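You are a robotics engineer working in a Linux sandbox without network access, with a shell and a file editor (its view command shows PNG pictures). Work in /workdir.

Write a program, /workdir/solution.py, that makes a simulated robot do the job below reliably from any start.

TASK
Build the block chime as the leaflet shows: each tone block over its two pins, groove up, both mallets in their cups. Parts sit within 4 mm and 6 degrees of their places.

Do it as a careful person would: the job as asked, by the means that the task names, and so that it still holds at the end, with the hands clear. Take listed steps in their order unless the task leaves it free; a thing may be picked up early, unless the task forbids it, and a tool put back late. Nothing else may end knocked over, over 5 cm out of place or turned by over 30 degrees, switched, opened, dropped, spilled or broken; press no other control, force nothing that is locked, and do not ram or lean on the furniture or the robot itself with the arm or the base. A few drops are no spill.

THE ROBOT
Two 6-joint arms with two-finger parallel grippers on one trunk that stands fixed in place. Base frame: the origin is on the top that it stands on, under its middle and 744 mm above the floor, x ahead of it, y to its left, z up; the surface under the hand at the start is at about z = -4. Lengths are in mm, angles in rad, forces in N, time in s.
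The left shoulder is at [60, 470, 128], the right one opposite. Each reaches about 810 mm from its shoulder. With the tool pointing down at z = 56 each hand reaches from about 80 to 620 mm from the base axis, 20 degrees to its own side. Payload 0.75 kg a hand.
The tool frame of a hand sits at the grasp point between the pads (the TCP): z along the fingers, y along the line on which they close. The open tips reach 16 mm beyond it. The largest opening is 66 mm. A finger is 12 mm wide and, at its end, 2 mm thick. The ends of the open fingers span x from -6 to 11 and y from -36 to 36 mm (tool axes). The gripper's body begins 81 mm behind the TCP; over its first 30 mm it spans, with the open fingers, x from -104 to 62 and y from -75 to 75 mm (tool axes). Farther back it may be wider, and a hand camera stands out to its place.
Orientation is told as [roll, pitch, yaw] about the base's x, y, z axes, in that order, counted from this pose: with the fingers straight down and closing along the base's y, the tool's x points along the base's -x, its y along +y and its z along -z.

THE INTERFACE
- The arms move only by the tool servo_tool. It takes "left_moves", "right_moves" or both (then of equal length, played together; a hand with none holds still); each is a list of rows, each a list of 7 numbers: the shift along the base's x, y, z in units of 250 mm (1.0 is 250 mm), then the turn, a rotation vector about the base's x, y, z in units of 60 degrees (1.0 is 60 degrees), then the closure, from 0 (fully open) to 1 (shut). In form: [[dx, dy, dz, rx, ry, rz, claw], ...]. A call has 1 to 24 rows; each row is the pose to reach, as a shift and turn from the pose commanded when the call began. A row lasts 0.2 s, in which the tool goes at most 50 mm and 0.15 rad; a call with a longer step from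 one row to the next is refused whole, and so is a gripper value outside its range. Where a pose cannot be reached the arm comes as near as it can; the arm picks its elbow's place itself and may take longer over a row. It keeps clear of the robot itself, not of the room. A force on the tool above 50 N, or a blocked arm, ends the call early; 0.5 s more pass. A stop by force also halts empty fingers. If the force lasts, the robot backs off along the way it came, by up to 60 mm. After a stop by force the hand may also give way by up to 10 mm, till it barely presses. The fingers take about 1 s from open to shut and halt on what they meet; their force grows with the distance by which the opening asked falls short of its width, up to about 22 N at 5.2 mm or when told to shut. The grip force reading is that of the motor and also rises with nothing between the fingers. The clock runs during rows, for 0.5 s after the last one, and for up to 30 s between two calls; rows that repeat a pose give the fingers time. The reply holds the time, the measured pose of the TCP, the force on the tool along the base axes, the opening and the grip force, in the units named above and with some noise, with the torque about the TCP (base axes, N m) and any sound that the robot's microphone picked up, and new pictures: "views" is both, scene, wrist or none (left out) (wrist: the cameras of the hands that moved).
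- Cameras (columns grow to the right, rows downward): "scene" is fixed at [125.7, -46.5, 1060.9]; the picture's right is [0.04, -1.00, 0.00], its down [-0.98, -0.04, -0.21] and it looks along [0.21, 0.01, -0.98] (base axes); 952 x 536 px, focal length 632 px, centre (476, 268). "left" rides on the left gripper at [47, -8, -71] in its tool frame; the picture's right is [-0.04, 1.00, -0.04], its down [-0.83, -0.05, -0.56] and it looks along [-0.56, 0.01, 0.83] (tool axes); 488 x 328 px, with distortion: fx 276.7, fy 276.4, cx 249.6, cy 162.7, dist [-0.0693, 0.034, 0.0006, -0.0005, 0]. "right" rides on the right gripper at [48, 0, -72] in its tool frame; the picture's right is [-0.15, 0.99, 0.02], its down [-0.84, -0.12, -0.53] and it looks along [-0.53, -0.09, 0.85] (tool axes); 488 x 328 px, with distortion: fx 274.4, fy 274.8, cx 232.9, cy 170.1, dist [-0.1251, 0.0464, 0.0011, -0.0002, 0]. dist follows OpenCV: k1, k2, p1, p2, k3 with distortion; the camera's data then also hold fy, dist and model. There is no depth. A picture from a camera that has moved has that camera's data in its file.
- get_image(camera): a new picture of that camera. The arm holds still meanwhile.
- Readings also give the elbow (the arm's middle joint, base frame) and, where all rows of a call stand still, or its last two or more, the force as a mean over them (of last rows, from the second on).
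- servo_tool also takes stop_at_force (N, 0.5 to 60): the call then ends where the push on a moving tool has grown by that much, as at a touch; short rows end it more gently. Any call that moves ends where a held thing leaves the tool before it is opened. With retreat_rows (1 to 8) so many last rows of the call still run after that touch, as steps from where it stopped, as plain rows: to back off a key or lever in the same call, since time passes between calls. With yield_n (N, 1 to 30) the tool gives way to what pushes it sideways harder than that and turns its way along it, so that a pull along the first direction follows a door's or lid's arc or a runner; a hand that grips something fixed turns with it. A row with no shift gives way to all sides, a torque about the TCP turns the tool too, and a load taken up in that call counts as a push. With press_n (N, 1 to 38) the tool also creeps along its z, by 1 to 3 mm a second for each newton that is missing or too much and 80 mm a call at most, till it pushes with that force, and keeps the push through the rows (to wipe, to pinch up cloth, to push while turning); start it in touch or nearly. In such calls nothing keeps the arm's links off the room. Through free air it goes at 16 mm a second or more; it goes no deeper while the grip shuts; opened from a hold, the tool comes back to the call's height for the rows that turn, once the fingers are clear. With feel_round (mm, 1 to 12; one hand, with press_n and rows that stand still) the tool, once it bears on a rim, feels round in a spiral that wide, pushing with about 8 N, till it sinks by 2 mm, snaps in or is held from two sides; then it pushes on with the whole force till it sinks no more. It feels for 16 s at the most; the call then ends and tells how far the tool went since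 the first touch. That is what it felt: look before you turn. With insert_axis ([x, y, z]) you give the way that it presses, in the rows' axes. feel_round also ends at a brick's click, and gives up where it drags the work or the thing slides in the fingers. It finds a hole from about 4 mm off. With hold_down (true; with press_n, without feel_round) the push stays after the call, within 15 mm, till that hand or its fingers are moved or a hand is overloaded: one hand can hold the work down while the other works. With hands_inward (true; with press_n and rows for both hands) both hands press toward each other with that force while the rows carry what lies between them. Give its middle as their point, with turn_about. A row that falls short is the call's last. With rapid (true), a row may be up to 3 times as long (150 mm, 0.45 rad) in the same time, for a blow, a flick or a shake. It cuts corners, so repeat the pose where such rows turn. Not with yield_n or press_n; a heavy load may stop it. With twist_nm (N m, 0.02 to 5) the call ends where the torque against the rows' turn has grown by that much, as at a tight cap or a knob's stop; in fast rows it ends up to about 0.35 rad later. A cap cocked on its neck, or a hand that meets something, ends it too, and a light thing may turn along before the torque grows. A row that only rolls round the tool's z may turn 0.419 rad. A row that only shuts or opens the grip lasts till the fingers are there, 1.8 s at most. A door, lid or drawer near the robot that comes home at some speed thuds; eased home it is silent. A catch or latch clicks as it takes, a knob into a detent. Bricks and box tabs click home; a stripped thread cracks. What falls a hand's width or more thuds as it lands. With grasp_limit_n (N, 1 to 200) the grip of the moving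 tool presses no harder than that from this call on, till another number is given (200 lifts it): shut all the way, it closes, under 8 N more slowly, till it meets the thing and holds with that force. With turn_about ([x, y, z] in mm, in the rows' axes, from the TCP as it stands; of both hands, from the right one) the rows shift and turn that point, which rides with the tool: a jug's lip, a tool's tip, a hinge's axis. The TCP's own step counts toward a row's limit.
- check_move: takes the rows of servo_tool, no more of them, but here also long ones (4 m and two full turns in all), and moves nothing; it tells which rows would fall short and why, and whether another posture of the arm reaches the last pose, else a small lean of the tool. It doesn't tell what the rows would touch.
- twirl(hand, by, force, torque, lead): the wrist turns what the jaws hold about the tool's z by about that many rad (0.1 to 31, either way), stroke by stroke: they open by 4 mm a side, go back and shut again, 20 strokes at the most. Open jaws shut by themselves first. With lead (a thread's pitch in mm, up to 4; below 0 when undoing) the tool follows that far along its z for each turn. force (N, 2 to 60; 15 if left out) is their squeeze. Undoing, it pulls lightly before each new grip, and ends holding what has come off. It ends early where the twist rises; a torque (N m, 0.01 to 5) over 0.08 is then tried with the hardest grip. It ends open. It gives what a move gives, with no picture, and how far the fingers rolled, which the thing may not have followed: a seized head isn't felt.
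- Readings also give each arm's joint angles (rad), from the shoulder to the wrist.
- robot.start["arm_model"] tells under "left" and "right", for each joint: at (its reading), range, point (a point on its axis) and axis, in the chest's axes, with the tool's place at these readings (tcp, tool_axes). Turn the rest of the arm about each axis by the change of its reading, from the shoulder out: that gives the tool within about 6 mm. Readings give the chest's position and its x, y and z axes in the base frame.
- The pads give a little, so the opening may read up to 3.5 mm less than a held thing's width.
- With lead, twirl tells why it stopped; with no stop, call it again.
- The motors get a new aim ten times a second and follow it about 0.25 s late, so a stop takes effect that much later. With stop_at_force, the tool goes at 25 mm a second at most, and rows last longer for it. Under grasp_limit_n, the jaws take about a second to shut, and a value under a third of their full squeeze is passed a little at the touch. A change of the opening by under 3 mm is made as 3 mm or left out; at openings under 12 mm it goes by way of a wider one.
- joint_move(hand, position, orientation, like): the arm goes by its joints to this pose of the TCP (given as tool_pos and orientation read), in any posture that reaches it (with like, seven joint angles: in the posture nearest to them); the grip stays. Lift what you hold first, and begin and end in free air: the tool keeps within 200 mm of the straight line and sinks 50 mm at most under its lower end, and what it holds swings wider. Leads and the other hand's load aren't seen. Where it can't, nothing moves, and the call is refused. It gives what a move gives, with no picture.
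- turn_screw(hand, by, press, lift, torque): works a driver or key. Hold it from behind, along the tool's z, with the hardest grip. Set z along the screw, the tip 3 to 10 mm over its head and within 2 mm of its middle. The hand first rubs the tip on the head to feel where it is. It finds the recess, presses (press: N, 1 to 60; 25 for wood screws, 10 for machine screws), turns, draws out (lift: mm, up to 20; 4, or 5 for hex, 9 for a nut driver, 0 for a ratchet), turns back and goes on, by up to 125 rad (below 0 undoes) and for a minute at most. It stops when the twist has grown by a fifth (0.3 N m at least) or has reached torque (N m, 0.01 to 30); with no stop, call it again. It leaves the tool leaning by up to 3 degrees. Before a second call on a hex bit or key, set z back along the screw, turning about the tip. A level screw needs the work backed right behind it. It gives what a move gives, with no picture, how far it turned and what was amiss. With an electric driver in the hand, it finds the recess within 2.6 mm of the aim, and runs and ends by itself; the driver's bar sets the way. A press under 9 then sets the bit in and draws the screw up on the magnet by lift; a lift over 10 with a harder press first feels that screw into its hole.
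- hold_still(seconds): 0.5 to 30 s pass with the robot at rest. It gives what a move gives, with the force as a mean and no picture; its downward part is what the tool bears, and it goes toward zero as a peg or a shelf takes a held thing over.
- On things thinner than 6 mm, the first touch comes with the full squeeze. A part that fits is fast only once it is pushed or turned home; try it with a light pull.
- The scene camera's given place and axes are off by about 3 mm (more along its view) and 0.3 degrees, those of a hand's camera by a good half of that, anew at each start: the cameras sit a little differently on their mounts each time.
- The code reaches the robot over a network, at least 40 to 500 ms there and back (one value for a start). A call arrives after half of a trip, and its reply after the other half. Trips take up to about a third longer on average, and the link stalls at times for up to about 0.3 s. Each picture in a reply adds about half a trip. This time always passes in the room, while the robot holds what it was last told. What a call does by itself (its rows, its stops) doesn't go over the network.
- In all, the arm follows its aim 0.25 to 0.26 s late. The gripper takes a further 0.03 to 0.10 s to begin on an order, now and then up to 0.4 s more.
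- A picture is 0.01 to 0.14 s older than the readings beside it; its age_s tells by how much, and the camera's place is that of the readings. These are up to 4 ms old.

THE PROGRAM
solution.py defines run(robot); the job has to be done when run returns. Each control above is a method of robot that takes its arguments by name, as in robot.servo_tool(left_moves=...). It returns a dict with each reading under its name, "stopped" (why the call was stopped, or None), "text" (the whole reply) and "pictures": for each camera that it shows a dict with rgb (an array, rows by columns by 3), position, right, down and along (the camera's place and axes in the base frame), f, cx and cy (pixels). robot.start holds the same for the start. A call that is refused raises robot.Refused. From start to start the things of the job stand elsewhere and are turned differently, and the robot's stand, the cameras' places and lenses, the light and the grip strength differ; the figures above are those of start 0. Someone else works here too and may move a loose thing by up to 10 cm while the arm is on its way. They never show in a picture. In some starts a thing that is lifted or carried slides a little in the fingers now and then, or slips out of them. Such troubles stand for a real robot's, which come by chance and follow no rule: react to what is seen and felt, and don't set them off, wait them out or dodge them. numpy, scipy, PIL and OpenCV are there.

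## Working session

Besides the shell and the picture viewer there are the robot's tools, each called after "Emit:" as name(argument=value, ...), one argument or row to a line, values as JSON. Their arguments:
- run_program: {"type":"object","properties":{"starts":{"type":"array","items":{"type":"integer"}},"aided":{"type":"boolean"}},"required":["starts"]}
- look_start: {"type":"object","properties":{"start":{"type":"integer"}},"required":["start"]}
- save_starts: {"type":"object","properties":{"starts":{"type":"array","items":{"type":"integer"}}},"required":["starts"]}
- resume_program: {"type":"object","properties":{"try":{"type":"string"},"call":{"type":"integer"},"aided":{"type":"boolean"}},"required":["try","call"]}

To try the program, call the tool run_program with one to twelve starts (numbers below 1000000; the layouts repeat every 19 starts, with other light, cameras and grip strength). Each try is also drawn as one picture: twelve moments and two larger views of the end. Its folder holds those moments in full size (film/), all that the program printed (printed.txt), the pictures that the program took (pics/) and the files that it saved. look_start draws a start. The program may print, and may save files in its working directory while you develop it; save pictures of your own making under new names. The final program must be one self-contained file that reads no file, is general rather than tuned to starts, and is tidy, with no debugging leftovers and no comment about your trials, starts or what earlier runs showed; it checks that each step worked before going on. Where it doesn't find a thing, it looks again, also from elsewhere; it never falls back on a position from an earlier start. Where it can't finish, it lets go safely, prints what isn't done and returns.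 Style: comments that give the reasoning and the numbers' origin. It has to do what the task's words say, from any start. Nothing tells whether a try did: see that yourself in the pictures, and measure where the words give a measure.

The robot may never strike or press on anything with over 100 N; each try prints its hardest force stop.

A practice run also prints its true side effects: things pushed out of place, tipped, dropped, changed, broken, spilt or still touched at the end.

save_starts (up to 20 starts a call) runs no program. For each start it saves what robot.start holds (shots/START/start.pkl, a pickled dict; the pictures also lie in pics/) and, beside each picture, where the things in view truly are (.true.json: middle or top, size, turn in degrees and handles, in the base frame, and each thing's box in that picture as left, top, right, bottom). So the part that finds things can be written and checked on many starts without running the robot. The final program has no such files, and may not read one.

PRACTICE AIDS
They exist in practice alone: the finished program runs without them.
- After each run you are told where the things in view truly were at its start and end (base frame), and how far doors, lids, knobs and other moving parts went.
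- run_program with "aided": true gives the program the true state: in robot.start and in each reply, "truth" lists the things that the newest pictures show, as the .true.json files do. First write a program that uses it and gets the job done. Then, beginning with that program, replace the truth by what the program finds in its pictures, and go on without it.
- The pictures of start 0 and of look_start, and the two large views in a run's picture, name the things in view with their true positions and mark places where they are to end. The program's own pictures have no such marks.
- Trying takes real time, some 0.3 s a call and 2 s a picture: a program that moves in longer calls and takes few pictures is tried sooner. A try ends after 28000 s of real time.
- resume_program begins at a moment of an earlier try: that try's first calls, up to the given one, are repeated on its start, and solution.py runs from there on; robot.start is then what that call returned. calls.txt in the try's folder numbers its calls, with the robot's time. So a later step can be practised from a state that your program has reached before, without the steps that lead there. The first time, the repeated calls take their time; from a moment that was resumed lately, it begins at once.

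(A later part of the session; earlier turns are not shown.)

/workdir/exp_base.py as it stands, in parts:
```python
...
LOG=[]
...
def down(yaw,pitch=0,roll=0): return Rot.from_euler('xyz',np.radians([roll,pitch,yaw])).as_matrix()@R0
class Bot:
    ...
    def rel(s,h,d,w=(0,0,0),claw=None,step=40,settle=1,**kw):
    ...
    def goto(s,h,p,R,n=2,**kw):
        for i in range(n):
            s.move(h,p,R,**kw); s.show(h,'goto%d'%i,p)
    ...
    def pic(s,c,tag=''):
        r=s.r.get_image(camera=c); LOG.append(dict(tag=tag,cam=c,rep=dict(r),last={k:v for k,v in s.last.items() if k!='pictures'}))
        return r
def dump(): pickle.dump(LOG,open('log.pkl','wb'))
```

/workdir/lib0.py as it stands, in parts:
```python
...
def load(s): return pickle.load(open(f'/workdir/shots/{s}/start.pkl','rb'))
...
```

Emit:
run_program(
  starts=[5],
  aided=true,
)

```text
start 5: the program ran to its end; ended at 55 s after 53 calls; force stops 0; side effects: none; picture: runs/003_start5/film.png
truly, at the start (base frame, mm): chime base middle [446.0, -269.0, 21.0], turned -87.0 degrees; pinned rail middle [176.0, -258.0, 20.0], turned -64.0 degrees; pinned rail middle [279.0, -195.0, 20.0], turned -80.0 degrees; red grooved tone block middle [288.0, -552.0, 7.0], turned -170.0 degrees; orange grooved tone block middle [484.0, 47.0, 7.0], turned 0.0 degrees; yellow grooved tone block middle [503.0, -537.0, 7.0], turned -2.0 degrees; green grooved tone block middle [466.0, -36.0, 7.0], turned -6.0 degrees; blue grooved tone block middle [438.0, -476.0, 7.0], turned 9.0 degrees; purple grooved tone block middle [377.0, 116.0, 7.0], turned 180.0 degrees; mallet middle [306.0, -432.0, 76.0], turned -83.0 degrees; mallet middle [314.0, -501.0, 76.0], turned -83.0 degrees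; press base middle [374.0, 474.0, 95.0], turned -83.0 degrees; leaflet middle [591.0, 499.0, 122.0], turned -83.0 degrees; press beam middle [259.0, 460.0, 7.0], turned -83.0 degrees; slim copper foil packet middle [409.0, 301.0, 7.0], turned 7.0 degrees; white collar middle [183.0, 421.0, 4.0], turned -83.0 degrees
truly, at the end (base frame, mm): chime base middle [394.0, -245.0, 21.0], turned -90.0 degrees; pinned rail middle [176.0, -258.0, 20.0], turned -64.0 degrees; pinned rail middle [299.0, -195.0, 15.0], turned -83.0 degrees; red grooved tone block middle [288.0, -552.0, 7.0], turned -170.0 degrees; orange grooved tone block middle [484.0, 47.0, 7.0], turned 0.0 degrees; yellow grooved tone block middle [503.0, -537.0, 7.0], turned -2.0 degrees; green grooved tone block middle [466.0, -36.0, 7.0], turned -6.0 degrees; blue grooved tone block middle [437.0, -475.0, 7.0], turned 9.0 degrees; purple grooved tone block middle [377.0, 116.0, 7.0], turned 180.0 degrees; mallet middle [306.0, -432.0, 76.0], turned -83.0 degrees; mallet middle [314.0, -501.0, 76.0], turned -83.0 degrees; press base middle [374.0, 474.0, 95.0], turned -83.0 degrees; leaflet middle [591.0, 499.0, 122.0], turned -83.0 degrees; press beam middle [259.0, 460.0, 7.0], turned -83.0 degrees; slim copper foil packet middle [409.0, 301.0, 7.0], turned 7.0 degrees; long divider middle [475.0, -728.0, 17.0], turned -83.0 degrees
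.003]
left_elbow: [101.1, 470.0, 431.0]
right_tool_pos: [289.2, -192.5, 28.9]
right_orientation: [-0.04, -0.024, 1.752]
right_wrist_force: [3.0, -2.4, 19.7]
right_mean force: [3.02, -2.77, 21.85]
right_moment: [-0.13, -0.24, 0.0]
right_finger_gap: 20.9
right_grasp_force: 24.2
right_joint angles: [0.885, 0.185, 0.0, 2.046, -0.01, 0.867, -0.86]
right_elbow: [132.0, -381.9, 412.1]
right joints allow a turn about the tool's z of: [3.84, -2.094]
chest position: [-0.1, -0.1, 128.2]
chest axes: [[1.0, 0.0, 0.0002], [0.0, 1.0, -0.0001], [-0.0002, 0.0001, 1.0]]
STOP stopped in row 3 (right hand): the held thing left the tool; the commanded pose is now the measured one
up t 25.2 [275.6, -197.6, 66.9]  [  1.2   1.2 100.7] F [-1.1, -1.2, -0.2] M [0.17, -0.16, -0.03] gap 0.0 17.0
goto0 t 27.0 [389.2, -250.1, 80.4] [-0.8 -0.1  0.4] [ 0.1 -0.1 99.8] F [-4.9, -2.6, -0.3] M [0.05, -0.23, 0.04] gap 0.0 16.8
goto1 t 28.0 [390.0, -249.5, 80.0] [0.  0.5 0. ] [-1.000e-01 -2.000e-01  1.002e+02] F [-1.2, -1.3, 2.0] M [-0.12, 0.14, -0.02] gap 0.0 16.9
goto0 t 30.1 [281.4, -192.5, 75.8] [ 2.4  2.5 -4.2] [  0.5   0.8 100.1] F [3.0, 5.0, -1.7] M [-0.08, 0.17, 0.0] gap 0.0 16.6
goto1 t 31.1 [278.0, -195.1, 80.0] [-1.  -0.1  0. ] [1.000e-01 1.000e-01 1.002e+02] F [3.3, 5.9, -0.2] M [-0.17, 0.07, 0.01] gap 0.0 16.9
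goto0 t 32.3 [278.8, -195.8, 31.9] [-0.2 -0.8  7.9] [-1.1 -0.9 99.9] F [-1.6, -0.3, 5.7] M [-0.17, 0.12, 0.02] gap 0.0 16.4
goto1 t 33.4 [279.0, -195.7, 31.7] [ 0.  -0.7  7.7] [-0.7 -0.7 99.8] F [-7.2, -10.3, 23.5] M [-0.12, 0.02, -0.07] gap 0.0 16.7
goto0 t 40.5 [418.0, -478.9, 205.7] [-2.  -2.9  5.7] [-1.  -0.1  9.1] F [-5.1, 0.0, -2.1] M [-0.07, -0.06, 0.01] gap 65.7 0.1
goto1 t 41.5 [421.2, -476.2, 202.8] [ 1.2 -0.2  2.8] [-0.3 -0.6  8.8] F [0.3, -1.0, 2.6] M [-0.08, 0.17, 0.0] gap 65.7 0.0
goto0 t 43.3 [438.0, -475.6, 79.5] [ 0.   0.4 -0.5] [ 0.2 -0.1  8.7] F [0.7, 0.2, 2.3] M [-0.06, 0.17, 0.03] gap 65.7 0.0
goto1 t 44.3 [437.7, -476.6, 79.3] [-0.3 -0.6 -0.7] [-0.1  0.   8.9] F [-0.2, -0.5, 1.3] M [0.03, 0.1, -0.06] gap 65.7 0.1
goto0 t 45.7 [438.8, -476.8, 23.6] [ 0.8 -0.8  1.6] [-0.1  0.1  9.2] F [0.6, 0.1, 2.7] M [0.0, 0.18, 0.0] gap 49.6 0.1
goto1 t 46.8 [437.8, -476.8, 22.1] [-0.2 -0.8  0.1] [-0.1  0.1  9.2] F [1.4, 0.2, 1.9] M [-0.04, 0.15, 0.01] gap 49.6 0.0
shut t 48.4 [437.8, -476.7, 22.1]  [-0.1  0.1  9.2] F [-0.3, 0.0, 3.5] M [0.01, 0.12, 0.08] gap 27.9 23.7
up t 49.8 [433.7, -476.2, 80.1]  [0.2 1.6 9.2] F [1.7, 0.1, -3.2] M [0.01, -0.19, 0.02] gap 27.9 24.5
```

```bash
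cd /workdir; ls runs/003_start5 runs/003_start5/pics | head -60; head -c 6000 runs/003_start5/printed.txt; cat > mont.py <<'E'
import sys,pickle,numpy as np,cv2
from PIL import Image
def mont(ims,cols,path,scale=1,tags=None):
    o=[]
    for i,im in enumerate(ims):
        im=cv2.resize(np.ascontiguousarray(im),None,fx=scale,fy=scale,interpolation=cv2.INTER_CUBIC if scale>1 else cv2.INTER_AREA)
        if tags: cv2.putText(im,str(tags[i]),(5,18),0,0.55,(255,255,0),1,cv2.LINE_AA)
        o.append(im)
    H=max(i.shape[0] for i in o);W=max(i.shape[1] for i in o)
    o=[np.pad(i,((0,H-i.shape[0]),(0,W-i.shape[1]),(0,0))) for i in o]
    while len(o)%cols:o.append(o[0]*0)
    Image.fromarray(np.vstack([np.hstack(o[i:i+cols]) for i in range(0,len(o),cols)])).save(path)
E
python3 -c "
from mont import *
L=pickle.load(open('runs/003_start5/log.pkl','rb'))
L=[l for l in L if l['cam']=='right']
ims=[l['rep']['pictures']['right']['rgb'] for l in L];t=[l['tag'] for l in L]
mont(ims[:6],2,'v/a.png',1.8,t[:6]);mont(ims[6:],3,'v/b.png',1.3,t[6:])
"
```

```text
runs/003_start5:
calls.txt
film
film.png
log.pkl
pics
printed.txt
solution.py

runs/003_start5/pics:
000_left.json
000_left.png
000_right.json
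000_right.png
000_scene.json
000_scene.png
003_right.json
003_right.png
007_right.json
007_right.png
010_right.json
010_right.png
014_right.json
014_right.png
017_right.json
017_right.png
021_right.json
021_right.png
022_scene.json
022_scene.png
025_right.json
025_right.png
027_right.json
027_right.png
030_right.json
030_right.png
033_right.json
033_right.png
034_scene.json
034_scene.png
045_right.json
045_right.png
048_right.json
048_right.png
052_right.json
052_right.png
054_right.json
054_right.png
056_right.json
056_right.png
057_scene.json
057_scene.png
[{'name': 'chime base', 'centre': [446.0, -269.0, 21.0], 'size': [323.0, 195.0, 47.0], 'yaw': -87.0, 'tilt': 0, 'foot_top_z': [-3.0, 44.0]}, {'name': 'pinned rail', 'centre': [176.0, -258.0, 20.0], 'size': [254.0, 22.0, 46.0], 'yaw': -64.0, 'tilt': 0, 'foot_top_z': [-3.0, 43.0]}]
goto0 t 1.6 [396.2, -271.7, 200.8] [-3.8 -2.7  0.8] [-0.4  0.3  0.1] F [-4.6, -2.7, -1.5] M [-0.15, 0.13, 0.01] gap 65.9 0.1
goto1 t 2.6 [400.8, -268.5, 199.8] [ 0.8  0.5 -0.2] [ 0.  -0.1  0. ] F [-5.2, -3.2, -0.8] M [-0.16, 0.14, 0.02] gap 65.9 0.1
taken
['stopped', 'text', 'taken', 'truth', 'pictures']
goto0 t 4.4 [401.1, -358.7, 90.0] [1.1 1.3 0. ] [0.3 0.  0.1] F [3.1, 1.2, 0.4] M [-0.08, 0.18, 0.04] gap 65.9 0.1
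goto1 t 5.4 [400.0, -359.3, 88.6] [ 0.   0.7 -1.4] [ 0.2  0.1 -0.1] F [3.7, 0.5, 0.6] M [-0.02, 0.19, -0.04] gap 65.9 0.1
goto0 t 7.5 [377.9, -200.8, 69.7] [-2.1 -0.8 -0.3] [-0.1 -0.4  0. ] F [-4.5, -4.6, -1.5] M [0.14, -0.13, -0.02] gap 65.9 0.1
goto1 t 8.5 [379.5, -199.8, 69.7] [-0.5  0.2 -0.3] [-0.2 -0.2  0. ] F [-4.0, -4.0, -0.8] M [0.09, -0.17, 0.04] gap 65.9 0.0
goto0 t 10.3 [236.4, -195.3, 79.4] [ 6.4 -0.3 -0.6] [-0.8  0.2  0. ] F [2.8, 5.7, -0.2] M [-0.16, 0.15, -0.04] gap 65.9 0.0
goto1 t 11.3 [230.3, -195.8, 80.6] [ 0.3 -0.8  0.6] [ 0.1 -0.3  0.1] F [3.9, 4.7, -0.8] M [-0.18, 0.03, 0.03] gap 65.9 0.1
goto0 t 15.1 [273.1, -234.2, 126.5] [-5.9  0.8 -3.5] [ 2.7  0.7 99.8] F [1.3, 1.9, -2.0] M [0.0, 0.08, -0.02] gap 65.9 0.1
goto1 t 16.2 [280.6, -233.8, 133.0] [1.6 1.2 3. ] [ 0.  -0.3 99.8] F [2.8, 3.5, 0.2] M [-0.09, 0.17, -0.03] gap 65.9 0.1
goto0 t 17.6 [280.3, -196.7, 76.3] [ 1.3 -1.7  6.3] [ -1.2  -0.6 100.2] F [1.1, -0.2, 2.0] M [-0.08, 0.14, -0.03] gap 65.9 0.1
goto1 t 18.6 [278.9, -197.2, 67.6] [-0.1 -2.2 -2.4] [  0.2   0.3 100.3] F [-3.1, -3.3, 0.2] M [0.03, -0.1, 0.05] gap 65.9 0.0
goto0 t 20.2 [281.1, -192.9, 29.9] [2.1 2.1 7.9] [-0.3 -0.3 99.1] F [-2.4, -3.3, 19.1] M [-0.32, -0.36, -0.12] gap 64.5 0.0
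goto1 t 21.2 [281.2, -192.7, 29.5] [2.2 2.3 7.5] [-1.1 -0.9 99. ] F [-5.0, -6.8, 34.9] M [-0.43, -0.77, -0.36] gap 63.7 0.1
shut t 23.3 [289.2, -192.5, 28.9]  [ -2.3  -1.4 100.4] F [3.0, -2.4, 19.7] M [-0.13, -0.24, 0.0] gap 20.9 24.2
time_s: 23.3
left_tool_pos: [396.5, 470.3, 266.0]
left_orientation: [0.003, 0.014, -0.003]
left_wrist_force: [1.2, 0.5, 1.0]
left_mean force: [1.55, 0.16, 1.21]
left_moment: [-0.08, 0.06, 0.02]
left_finger_gap: 65.9
left_grasp_force: 0.0
left_joint angles: [0.002, -0.061, 0.0, 1.515, -0.005, 1.702, -0.003]
left_elbow: [101.1, 470.0, 431.0]
right_tool_pos: [289.2, -192.5, 28.9]
right_orientation: [-0.04, -0.024, 1.752]
right_wrist_force: [3.0, -2.4, 19.7]
right_mean force: [3.02, -2.77, 21.85]
right_moment: [-0.13, -0.24, 0.0]
right_finger_gap: 20.9
right_grasp_force: 24.2
right_joint angles: [0.885, 0.185, 0.0, 2.046, -0.01, 0.867, -0.86]
right_elbow: [132.0, -381.9, 412.1]
right joints allow a turn about the tool's z of: [3.84, -2.094]
chest position: [-0.1, -0.1, 128.2]
chest axes: [[1.0, 0.0, 0.0002], [0.0, 1.0, -0.0001], [-0.0002, 0.0001, 1.0]]
STOP stopped in row 3 (right hand): the held thing left the tool; the commanded pose is now the measured one
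up t 25.2 [275.6, -197.6, 66.9]  [  1.2   1.2 100.7] F [-1.1, -1.2, -0.2] M [0.17, -0.16, -0.03] gap 0.0 17.0
goto0 t 27.0 [389.2, -250.1, 80.4] [-0.8 -0.1  0.4] [ 0.1 -0.1 99.8] F [-4.9, -2.6, -0.3] M [0.05, -0.23, 0.04] gap 0.0 16.8
goto1 t 28.0 [390.0, -249.5, 80.0] [0.  0.5 0. ] [-1.000e-01 -2.000e-01  1.002e+02] F [-1.2, -1.3, 2.0] M [-0.12, 0.14, -0.02] gap 0.0 16.9
goto0 t 30.1 [281.4, -192.5, 75.8] [ 2.4  2.5 -4.2] [  0.5   0.8 100.1] F [3.0, 5.0, -1.7] M [-0.08, 0.17, 0.0] gap 0.0 16.6
goto1 t 31.1 [278.0, -195.1, 80.0] [-1.  -0.1  0. ] [1.000e-01 1.000e-01 1.002e+02] F [3.3, 5.9, -0.2] M [-0.17, 0.07, 0.01] gap 0.0 16.9
goto0 t 32.3 [278.8, -195.8, 31.9] [-0.2 -0.8  7.9] [-1.1 -0.9 99.9] F [-1.6, -0.3, 5.7] M [-0.17, 0.12, 0.02] gap 0.0 16.4
goto1 t 33.4 [279.0, -195.7, 31.7] [ 0.  -0.7  7.7] [-0.7 -0.7 99.8] F [-7.2, -10.3, 23.5] M [-0.12, 0.02, -0.07] gap 0.0 16.7
goto0 t 40.5 [418.0, -478.9, 205.7] [-2.  -2.9  5.7] [-1.  -0.1  9.1] F [-5.1, 0.0, -2.1] M [-0.07, -0.06, 0.01] gap 65.7 0.1
goto1 t 41.5 [421.2, -476.2, 202.8] [ 1.2 -0.2  2.8] [-0.3 -0.6  8.8] F [0.3, -1.0, 2.6] M [-0.08, 0.17, 0.0] gap 65.7 0.0
goto0 t 43.3 [438.0, -475.6, 79.5] [ 0.   0.4 -0.5] [ 0.2 -0.1  8.7] F [0.7, 0.2, 2.3] M [-0.06, 0.17, 0.03] gap 65.7 0.0
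goto1 t 44.3 [437.7, -476.6, 79.3] [-0.3 -0.6 -0.7] [-0.1  0.   8.9] F [-0.2, -0.5, 1.3] M [0.03, 0.1, -0.06] gap 65.7 0.1
goto0 t 45.7 [438.8, -476.8, 23.6] [ 0.8 -0.8  1.6] [-0.1  0.1  9.2] F [0.6, 0.1, 2.7] M [0.0, 0.18, 0.0] gap 49.6 0.1
goto1 t 46.8 [437.8, -476.8, 22.1] [-0.2 -0.8  0.1] [-0.1  0.1  9.2] F [1.4, 0.2, 1.9] M [-0.04, 0.15, 0.01] gap 49.6 0.0
shut t 48.4 [437.8, -476.7, 22.1]  [-0.1  0.1  9.2] F [-0.3, 0.0, 3.5] M [0.01, 0.12, 0.08] gap 27.9 23.7
up t 49.8 [433.7, -476.2, 80.1]  [0.2 1.6 9.2] F [1.7, 0.1, -3.2] M [0.01, -0.19, 0.02] gap 27.9 24.5
```

View /workdir/v/a.png

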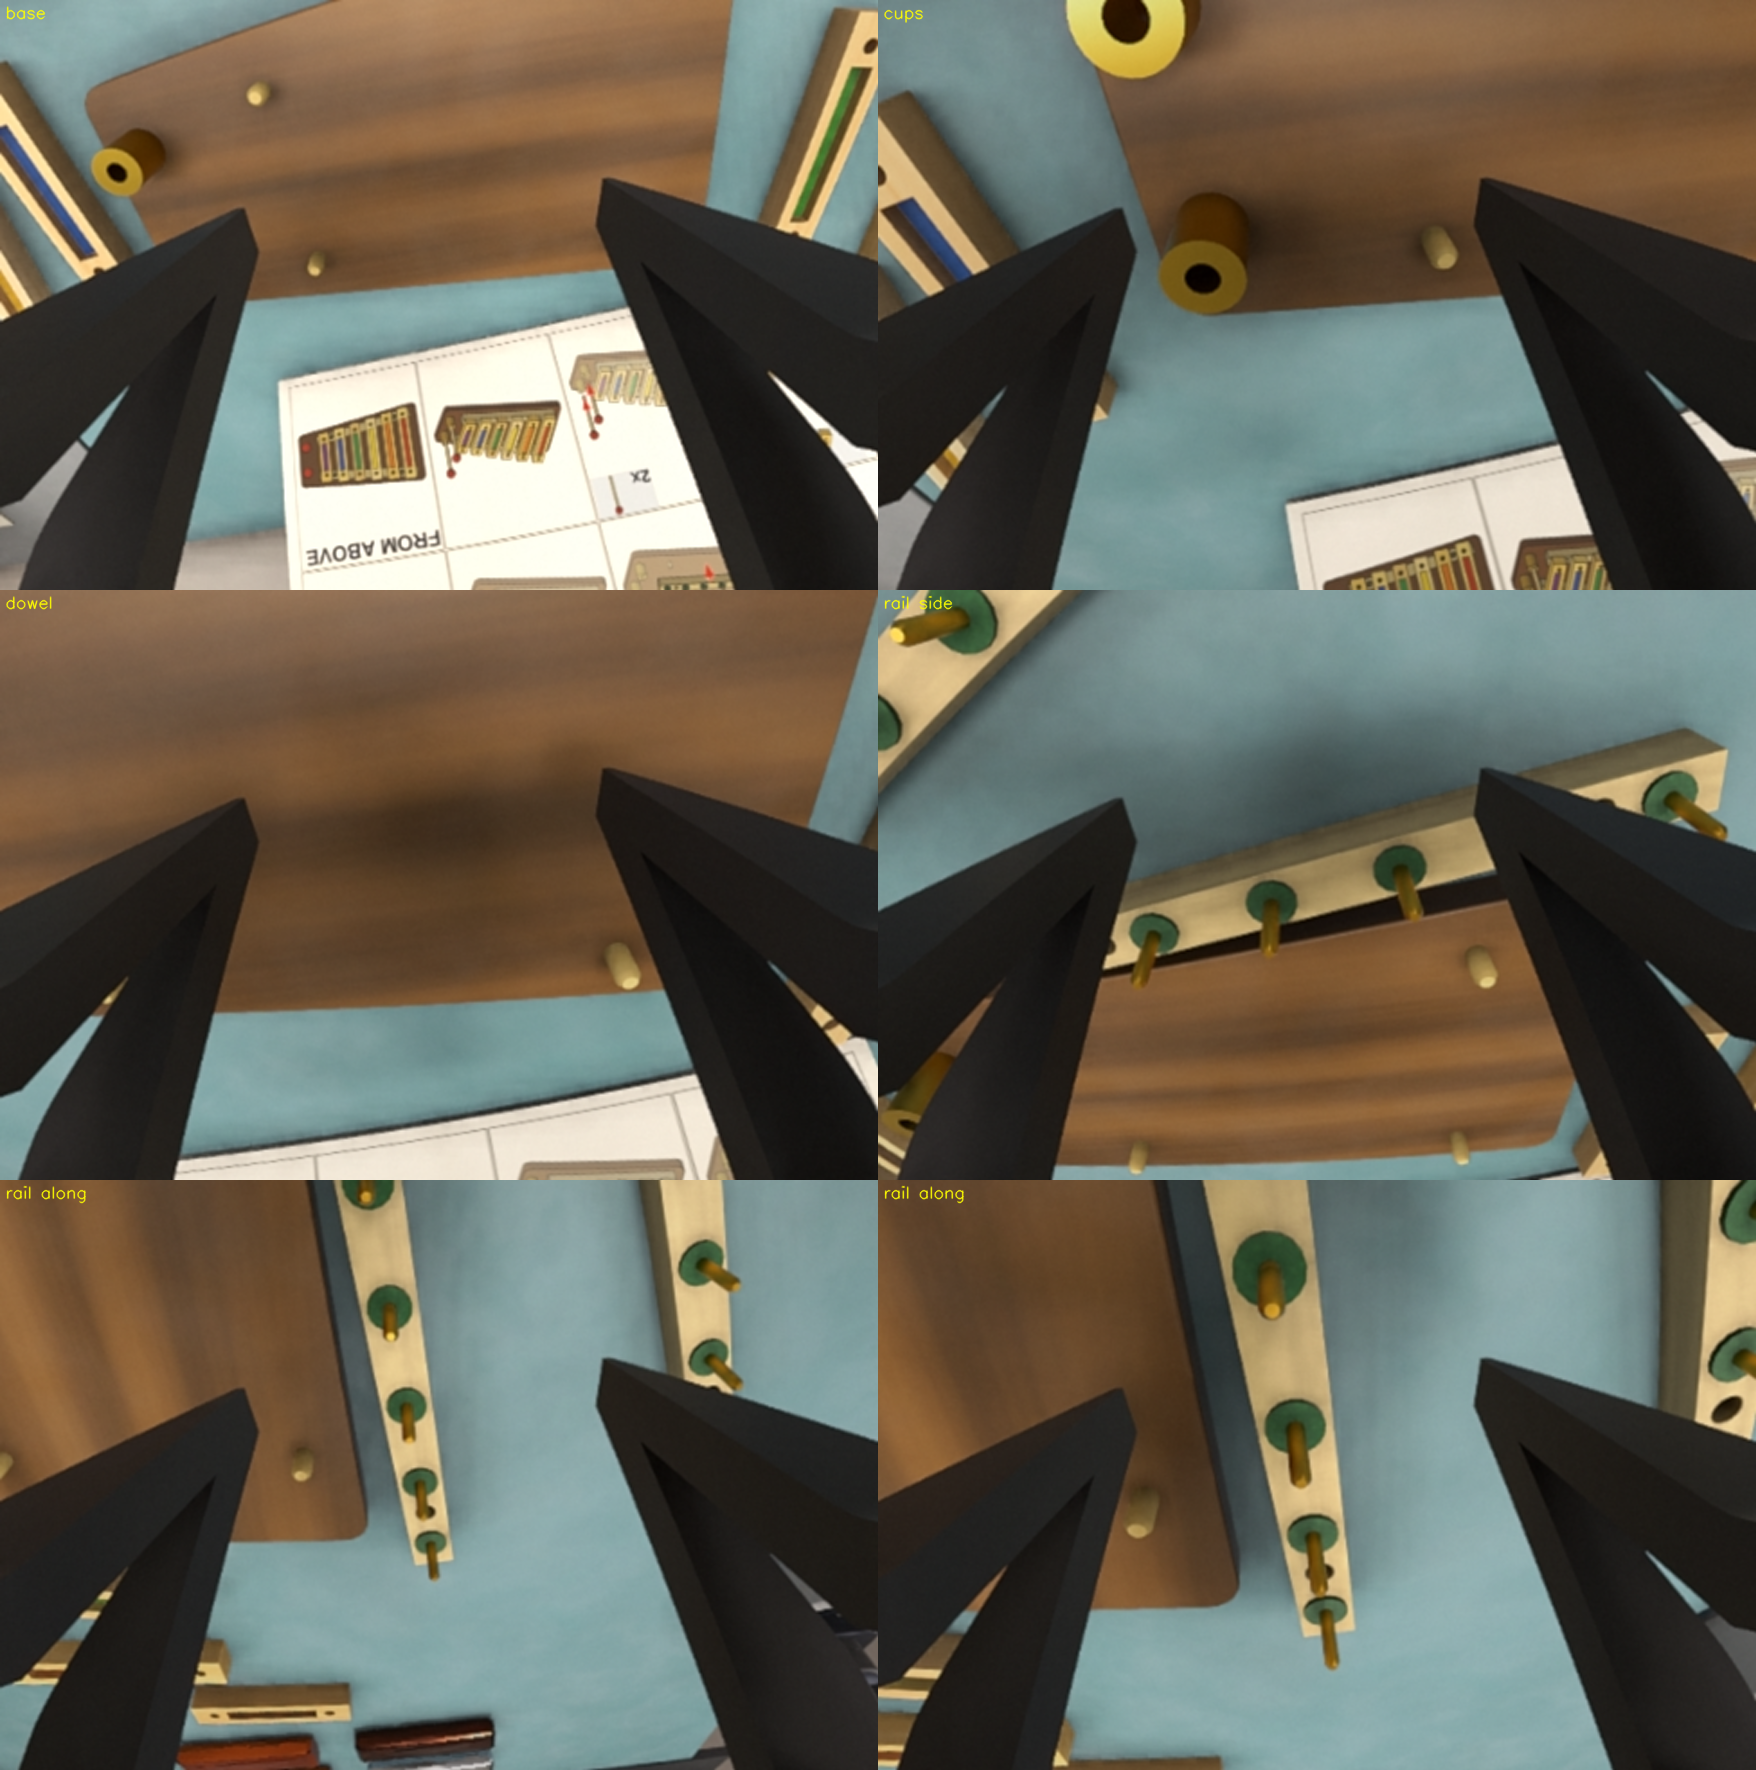

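View /workdir/v/b.png

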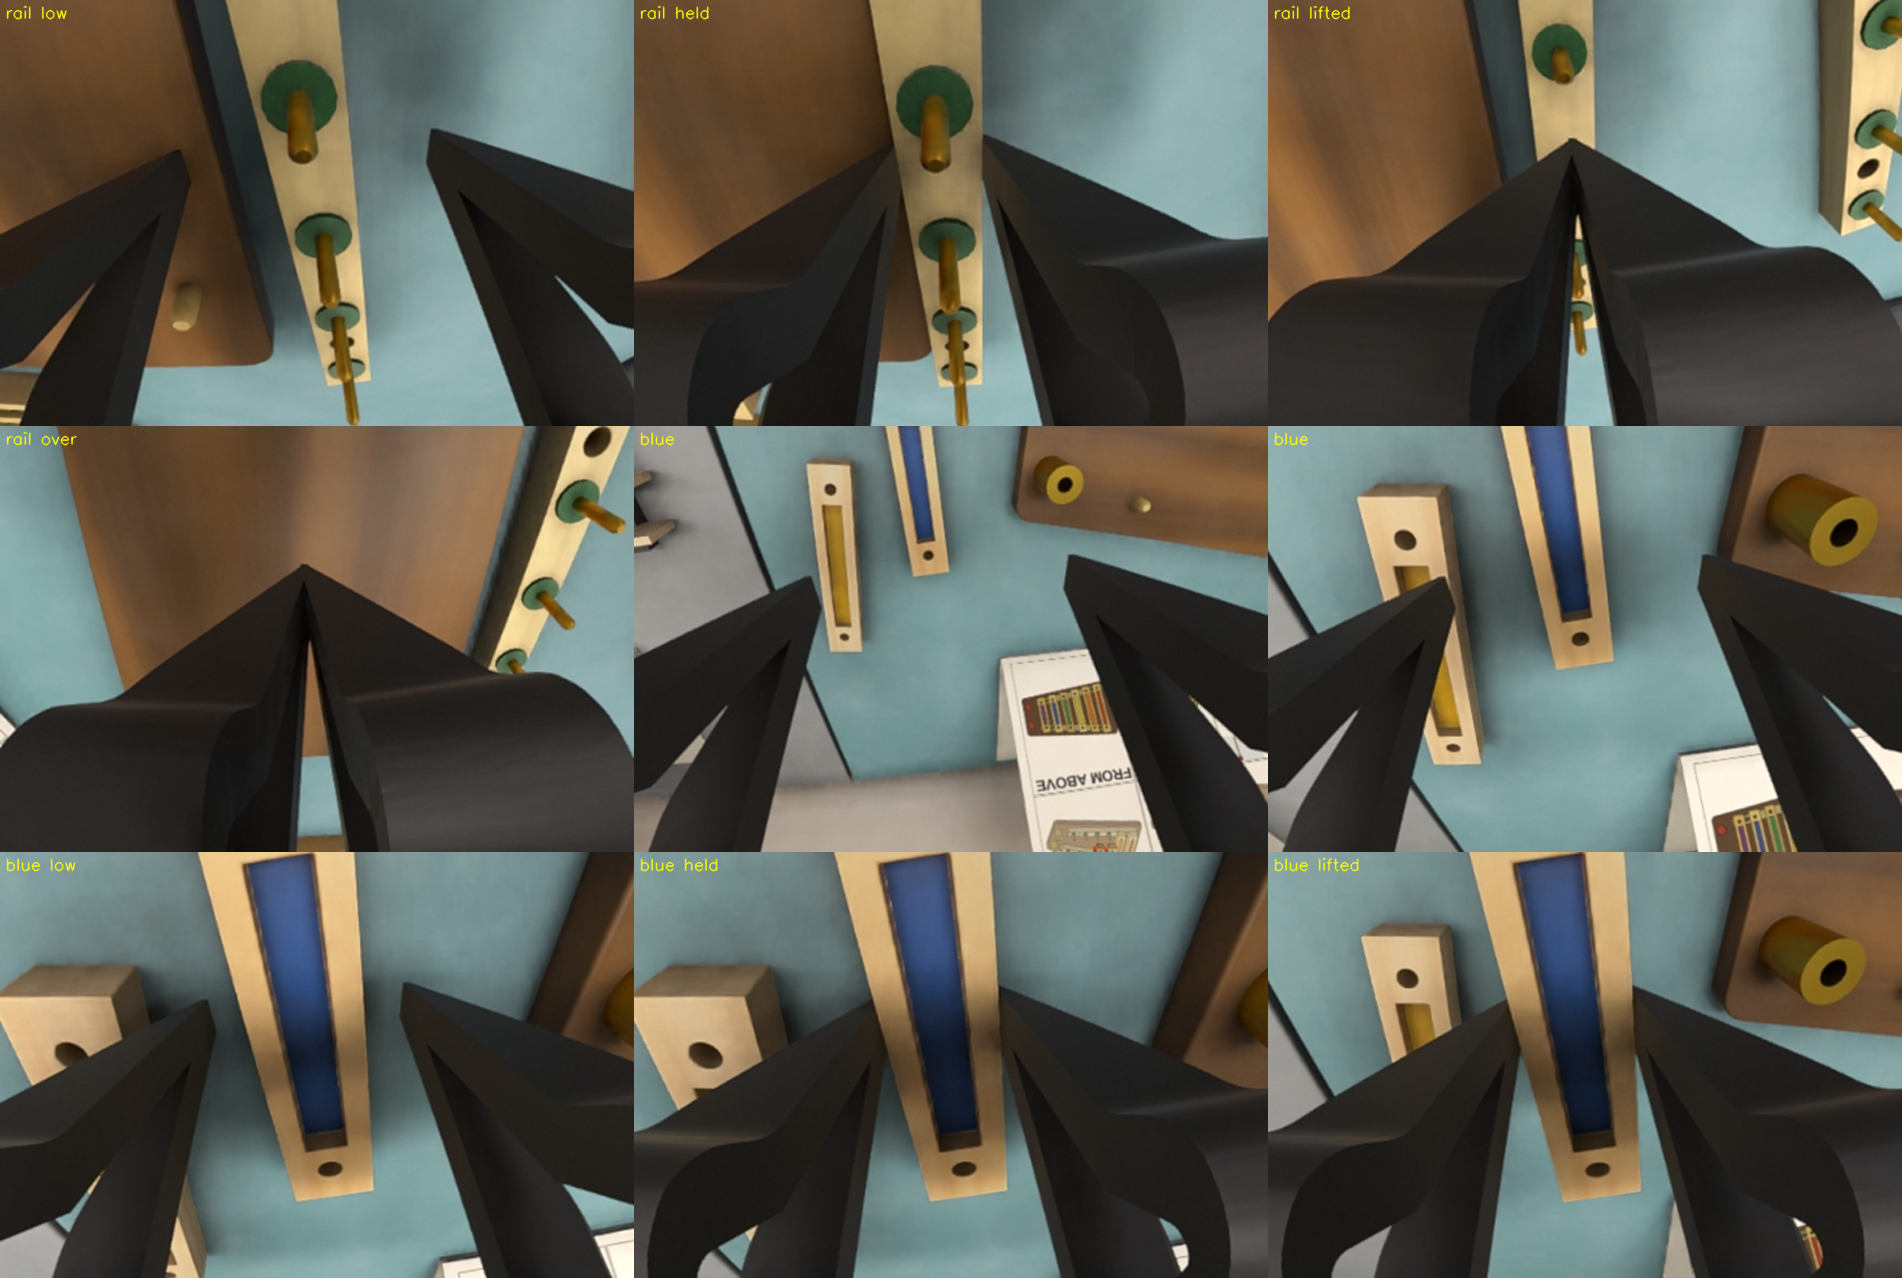

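```bash
cd /workdir; python3 -c "
from mont import *
L=pickle.load(open('runs/003_start5/log.pkl','rb'))
for l in L[:8]:
    print(l['tag'],l['last']['time_s'],[(t['centre'],t['yaw']) for t in l['rep']['truth'] if t['name']=='chime base'], l['rep']['taken'] if len(str(l['rep']['taken']))<50 else '')
L=[l for l in L if l['cam']=='right']
ims=[l['rep']['pictures']['right']['rgb'] for l in L]
print({k:v for k,v in L[0]['rep']['pictures']['right'].items() if k!='rgb'})
mont([ims[3][130:240,190:360],ims[1][90:200,150:330],ims[6][30:140,160:330],ims[3][60:170,318:488]],2,'v/a.png',4.5)
"; cat runs/003_start5/calls.txt | head -8
```

```text
base 2.6 [([446.0, -269.0, 21.0], -87.0)] 
cups 5.4 [([392.0, -247.0, 21.0], -90.0)] 
dowel 8.5 [([392.0, -247.0, 21.0], -90.0)] 
rail side 11.3 [([392.0, -247.0, 21.0], -90.0)] 
rail along 16.2 [([392.0, -247.0, 21.0], -90.0)] 
rail along 18.6 [([392.0, -247.0, 21.0], -90.0)] 
 18.6 [([392.0, -247.0, 21.0], -90.0)] 
rail low 21.2 [([392.0, -247.0, 21.0], -90.0)] 
{'position': array([ 348.4, -263.6,  272.4]), 'right': array([0.0755, 0.9967, 0.0303]), 'down': array([ 0.7792, -0.0779,  0.622 ]), 'along': array([ 0.6222, -0.0234, -0.7825]), 'f': 281.2, 'cx': 240.8, 'cy': 163.6, 'fy': 281.2, 'dist': array([-0.1023,  0.0205, -0.0007,  0.0007,  0.    ]), 'model': 'radial', 'age_s': 0.023}
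1 1.6 s servo_tool
2 2.6 s servo_tool
3 2.7 s get_image
4 4.4 s servo_tool
5 5.4 s servo_tool
6 5.6 s get_image
7 7.5 s servo_tool
8 8.5 s servo_tool
```

View /workdir/v/a.png

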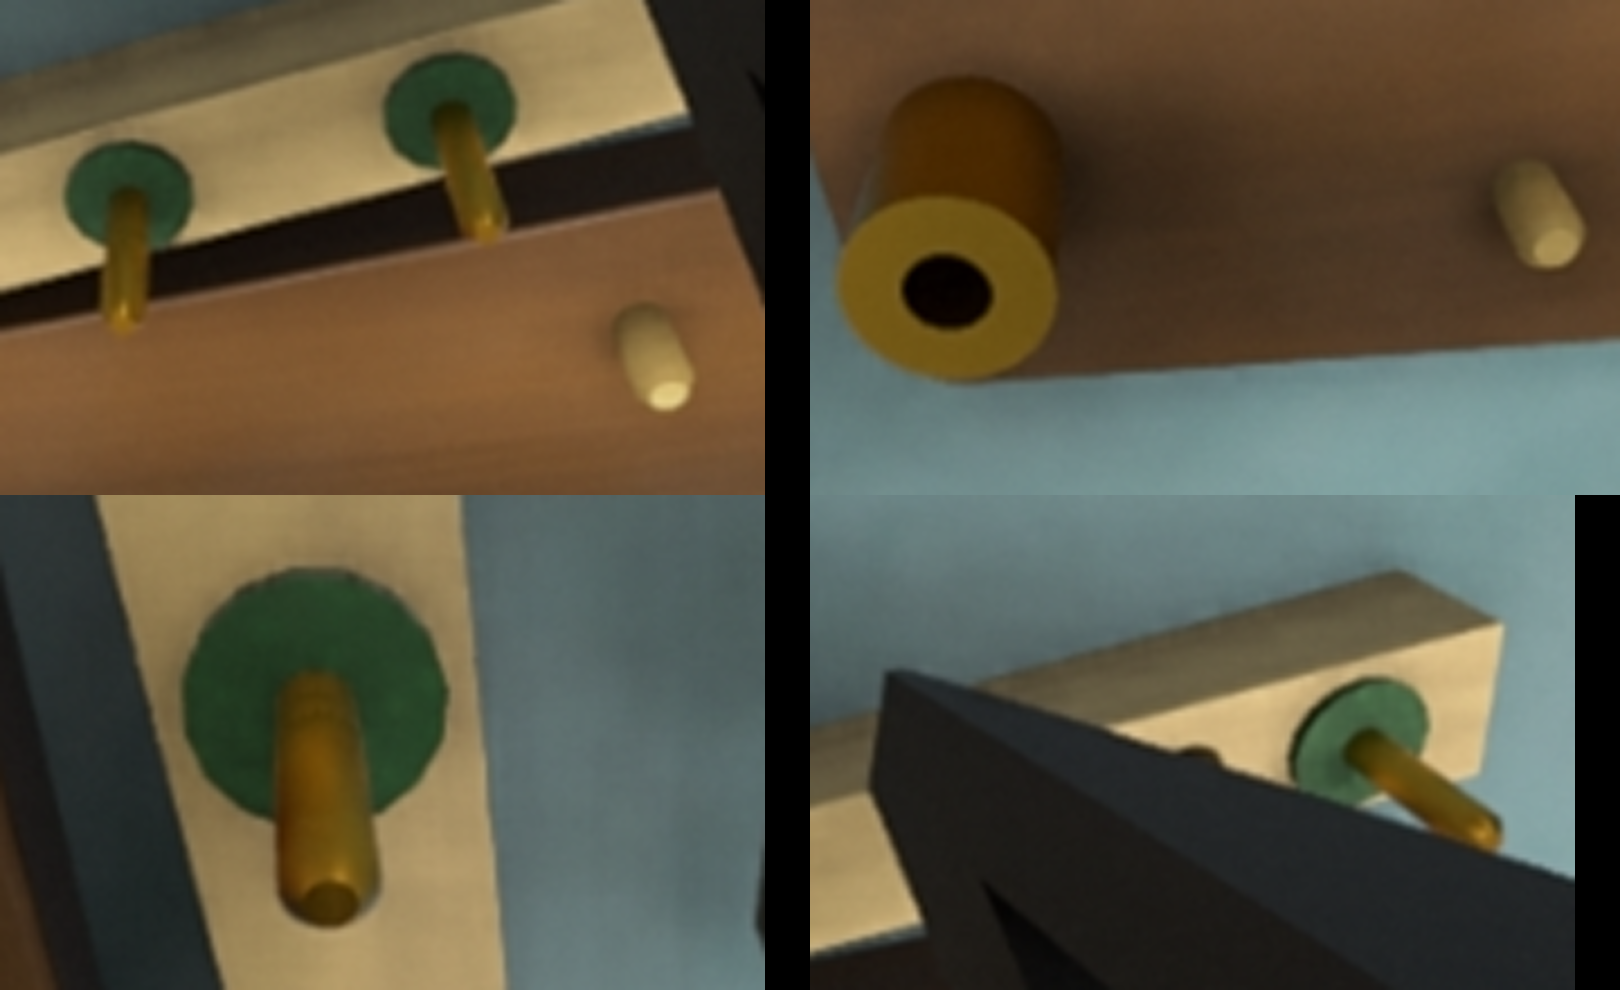

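```bash
cd /workdir; cat exp_base.py > solution.py; cat >> solution.py <<'E'
def run(robot):
    b=Bot(robot); h='right'
    b.show=lambda *a:None
    rng=np.random.default_rng(1)
    LOG.append(dict(tag='start',cam='start',rep=dict(robot.start)))
    T={}
    def upd(r):
        for t in r['truth']: T[t['name']]=t
    try:
        upd(robot.start)
        b.goto('left',[300,300,280],down(0),n=1); b.goto('left',[330,500,280],down(0),n=1)
        b.goto(h,[280,-680,280],down(-40),n=1); upd(b.pic('scene','park'))
        def at(dx,dy,z,yaw,p=0,r=0,tag='cal',n=1):
            c=np.array(T['chime base']['centre'])
            b.goto(h,[c[0]+dx,c[1]+dy,z],down(yaw,p,r),n=n); upd(b.pic(h,tag))
        at(-100,-40,240,0); at(-80,-20,120,0);at(-60,0,90,0)
        b.goto(h,[280,-400,280],down(0),n=1);b.goto(h,[280,-680,280],down(-40),n=1); upd(b.pic('scene','park'))
        at(-180,-40,260,0)
        for i in range(22):
            yaw=rng.uniform(-40,130); z=rng.uniform(100,230); back=rng.uniform(20,90)
            c=np.array(T['chime base']['centre'])
            dx=-60-back*np.cos(np.radians(yaw))+rng.uniform(-40,40); dy=-back*np.sin(np.radians(yaw))+rng.uniform(-40,40)
            at(dx,max(dy,-70),z,yaw,rng.uniform(-10,20),rng.uniform(-10,10))
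        # hysteresis
        c=np.array(T['chime base']['centre']); p=np.array([c[0]-90,c[1]-50,110])
        for d in [(20,0,0),(-20,0,0),(0,20,0),(0,-20,0),(0,0,20),(0,0,-20)]:
            b.goto(h,p+d,down(0),n=1); at(-90,-50,110,0,tag='hyst')
        for o in [(10,0,0),(-10,0,0),(0,6,0),(0,-6,0),(0,0,6),(0,0,-6)]:
            b.goto(h,p,down(*o),n=1); at(-90,-50,110,0,tag='hyst')
        for d in [(1,0,0)]*3+[(-1,0,0)]*4+[(0,1,0)]*3+[(0,-1,0)]*4+[(0,0,-2)]*3+[(0,0,2)]*3:
            b.rel(h,d,settle=0); l=b.last
            print(d,l['right_tool_pos'],l['right_orientation'],l['right_wrist_force'],l['right_joint angles'])
        at(-100,-50,260,0)
        for n in ('red','yellow','blue'):
            t=T[n+' grooved tone block']; c=np.array(t['centre'])
            b.goto(h,[c[0]-60,c[1],190],down(0,10),n=1); upd(b.pic(h,n))
            b.goto(h,[c[0]-20,c[1]+30,180],down(-50,15),n=1); upd(b.pic(h,n))
        c=np.array(T['mallet']['centre'])
        b.goto(h,[c[0]-20,c[1]+30,200],down(0,0),n=1); upd(b.pic(h,'mallet'))
        b.goto(h,[c[0],c[1]+120,190],down(-80,0),n=1); upd(b.pic(h,'mallet'))
        b.goto(h,[c[0]-40,c[1]+120,180],down(-50,-10),n=1); upd(b.pic(h,'mallet'))
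    finally: dump()
E
```

```text
(no output)
```

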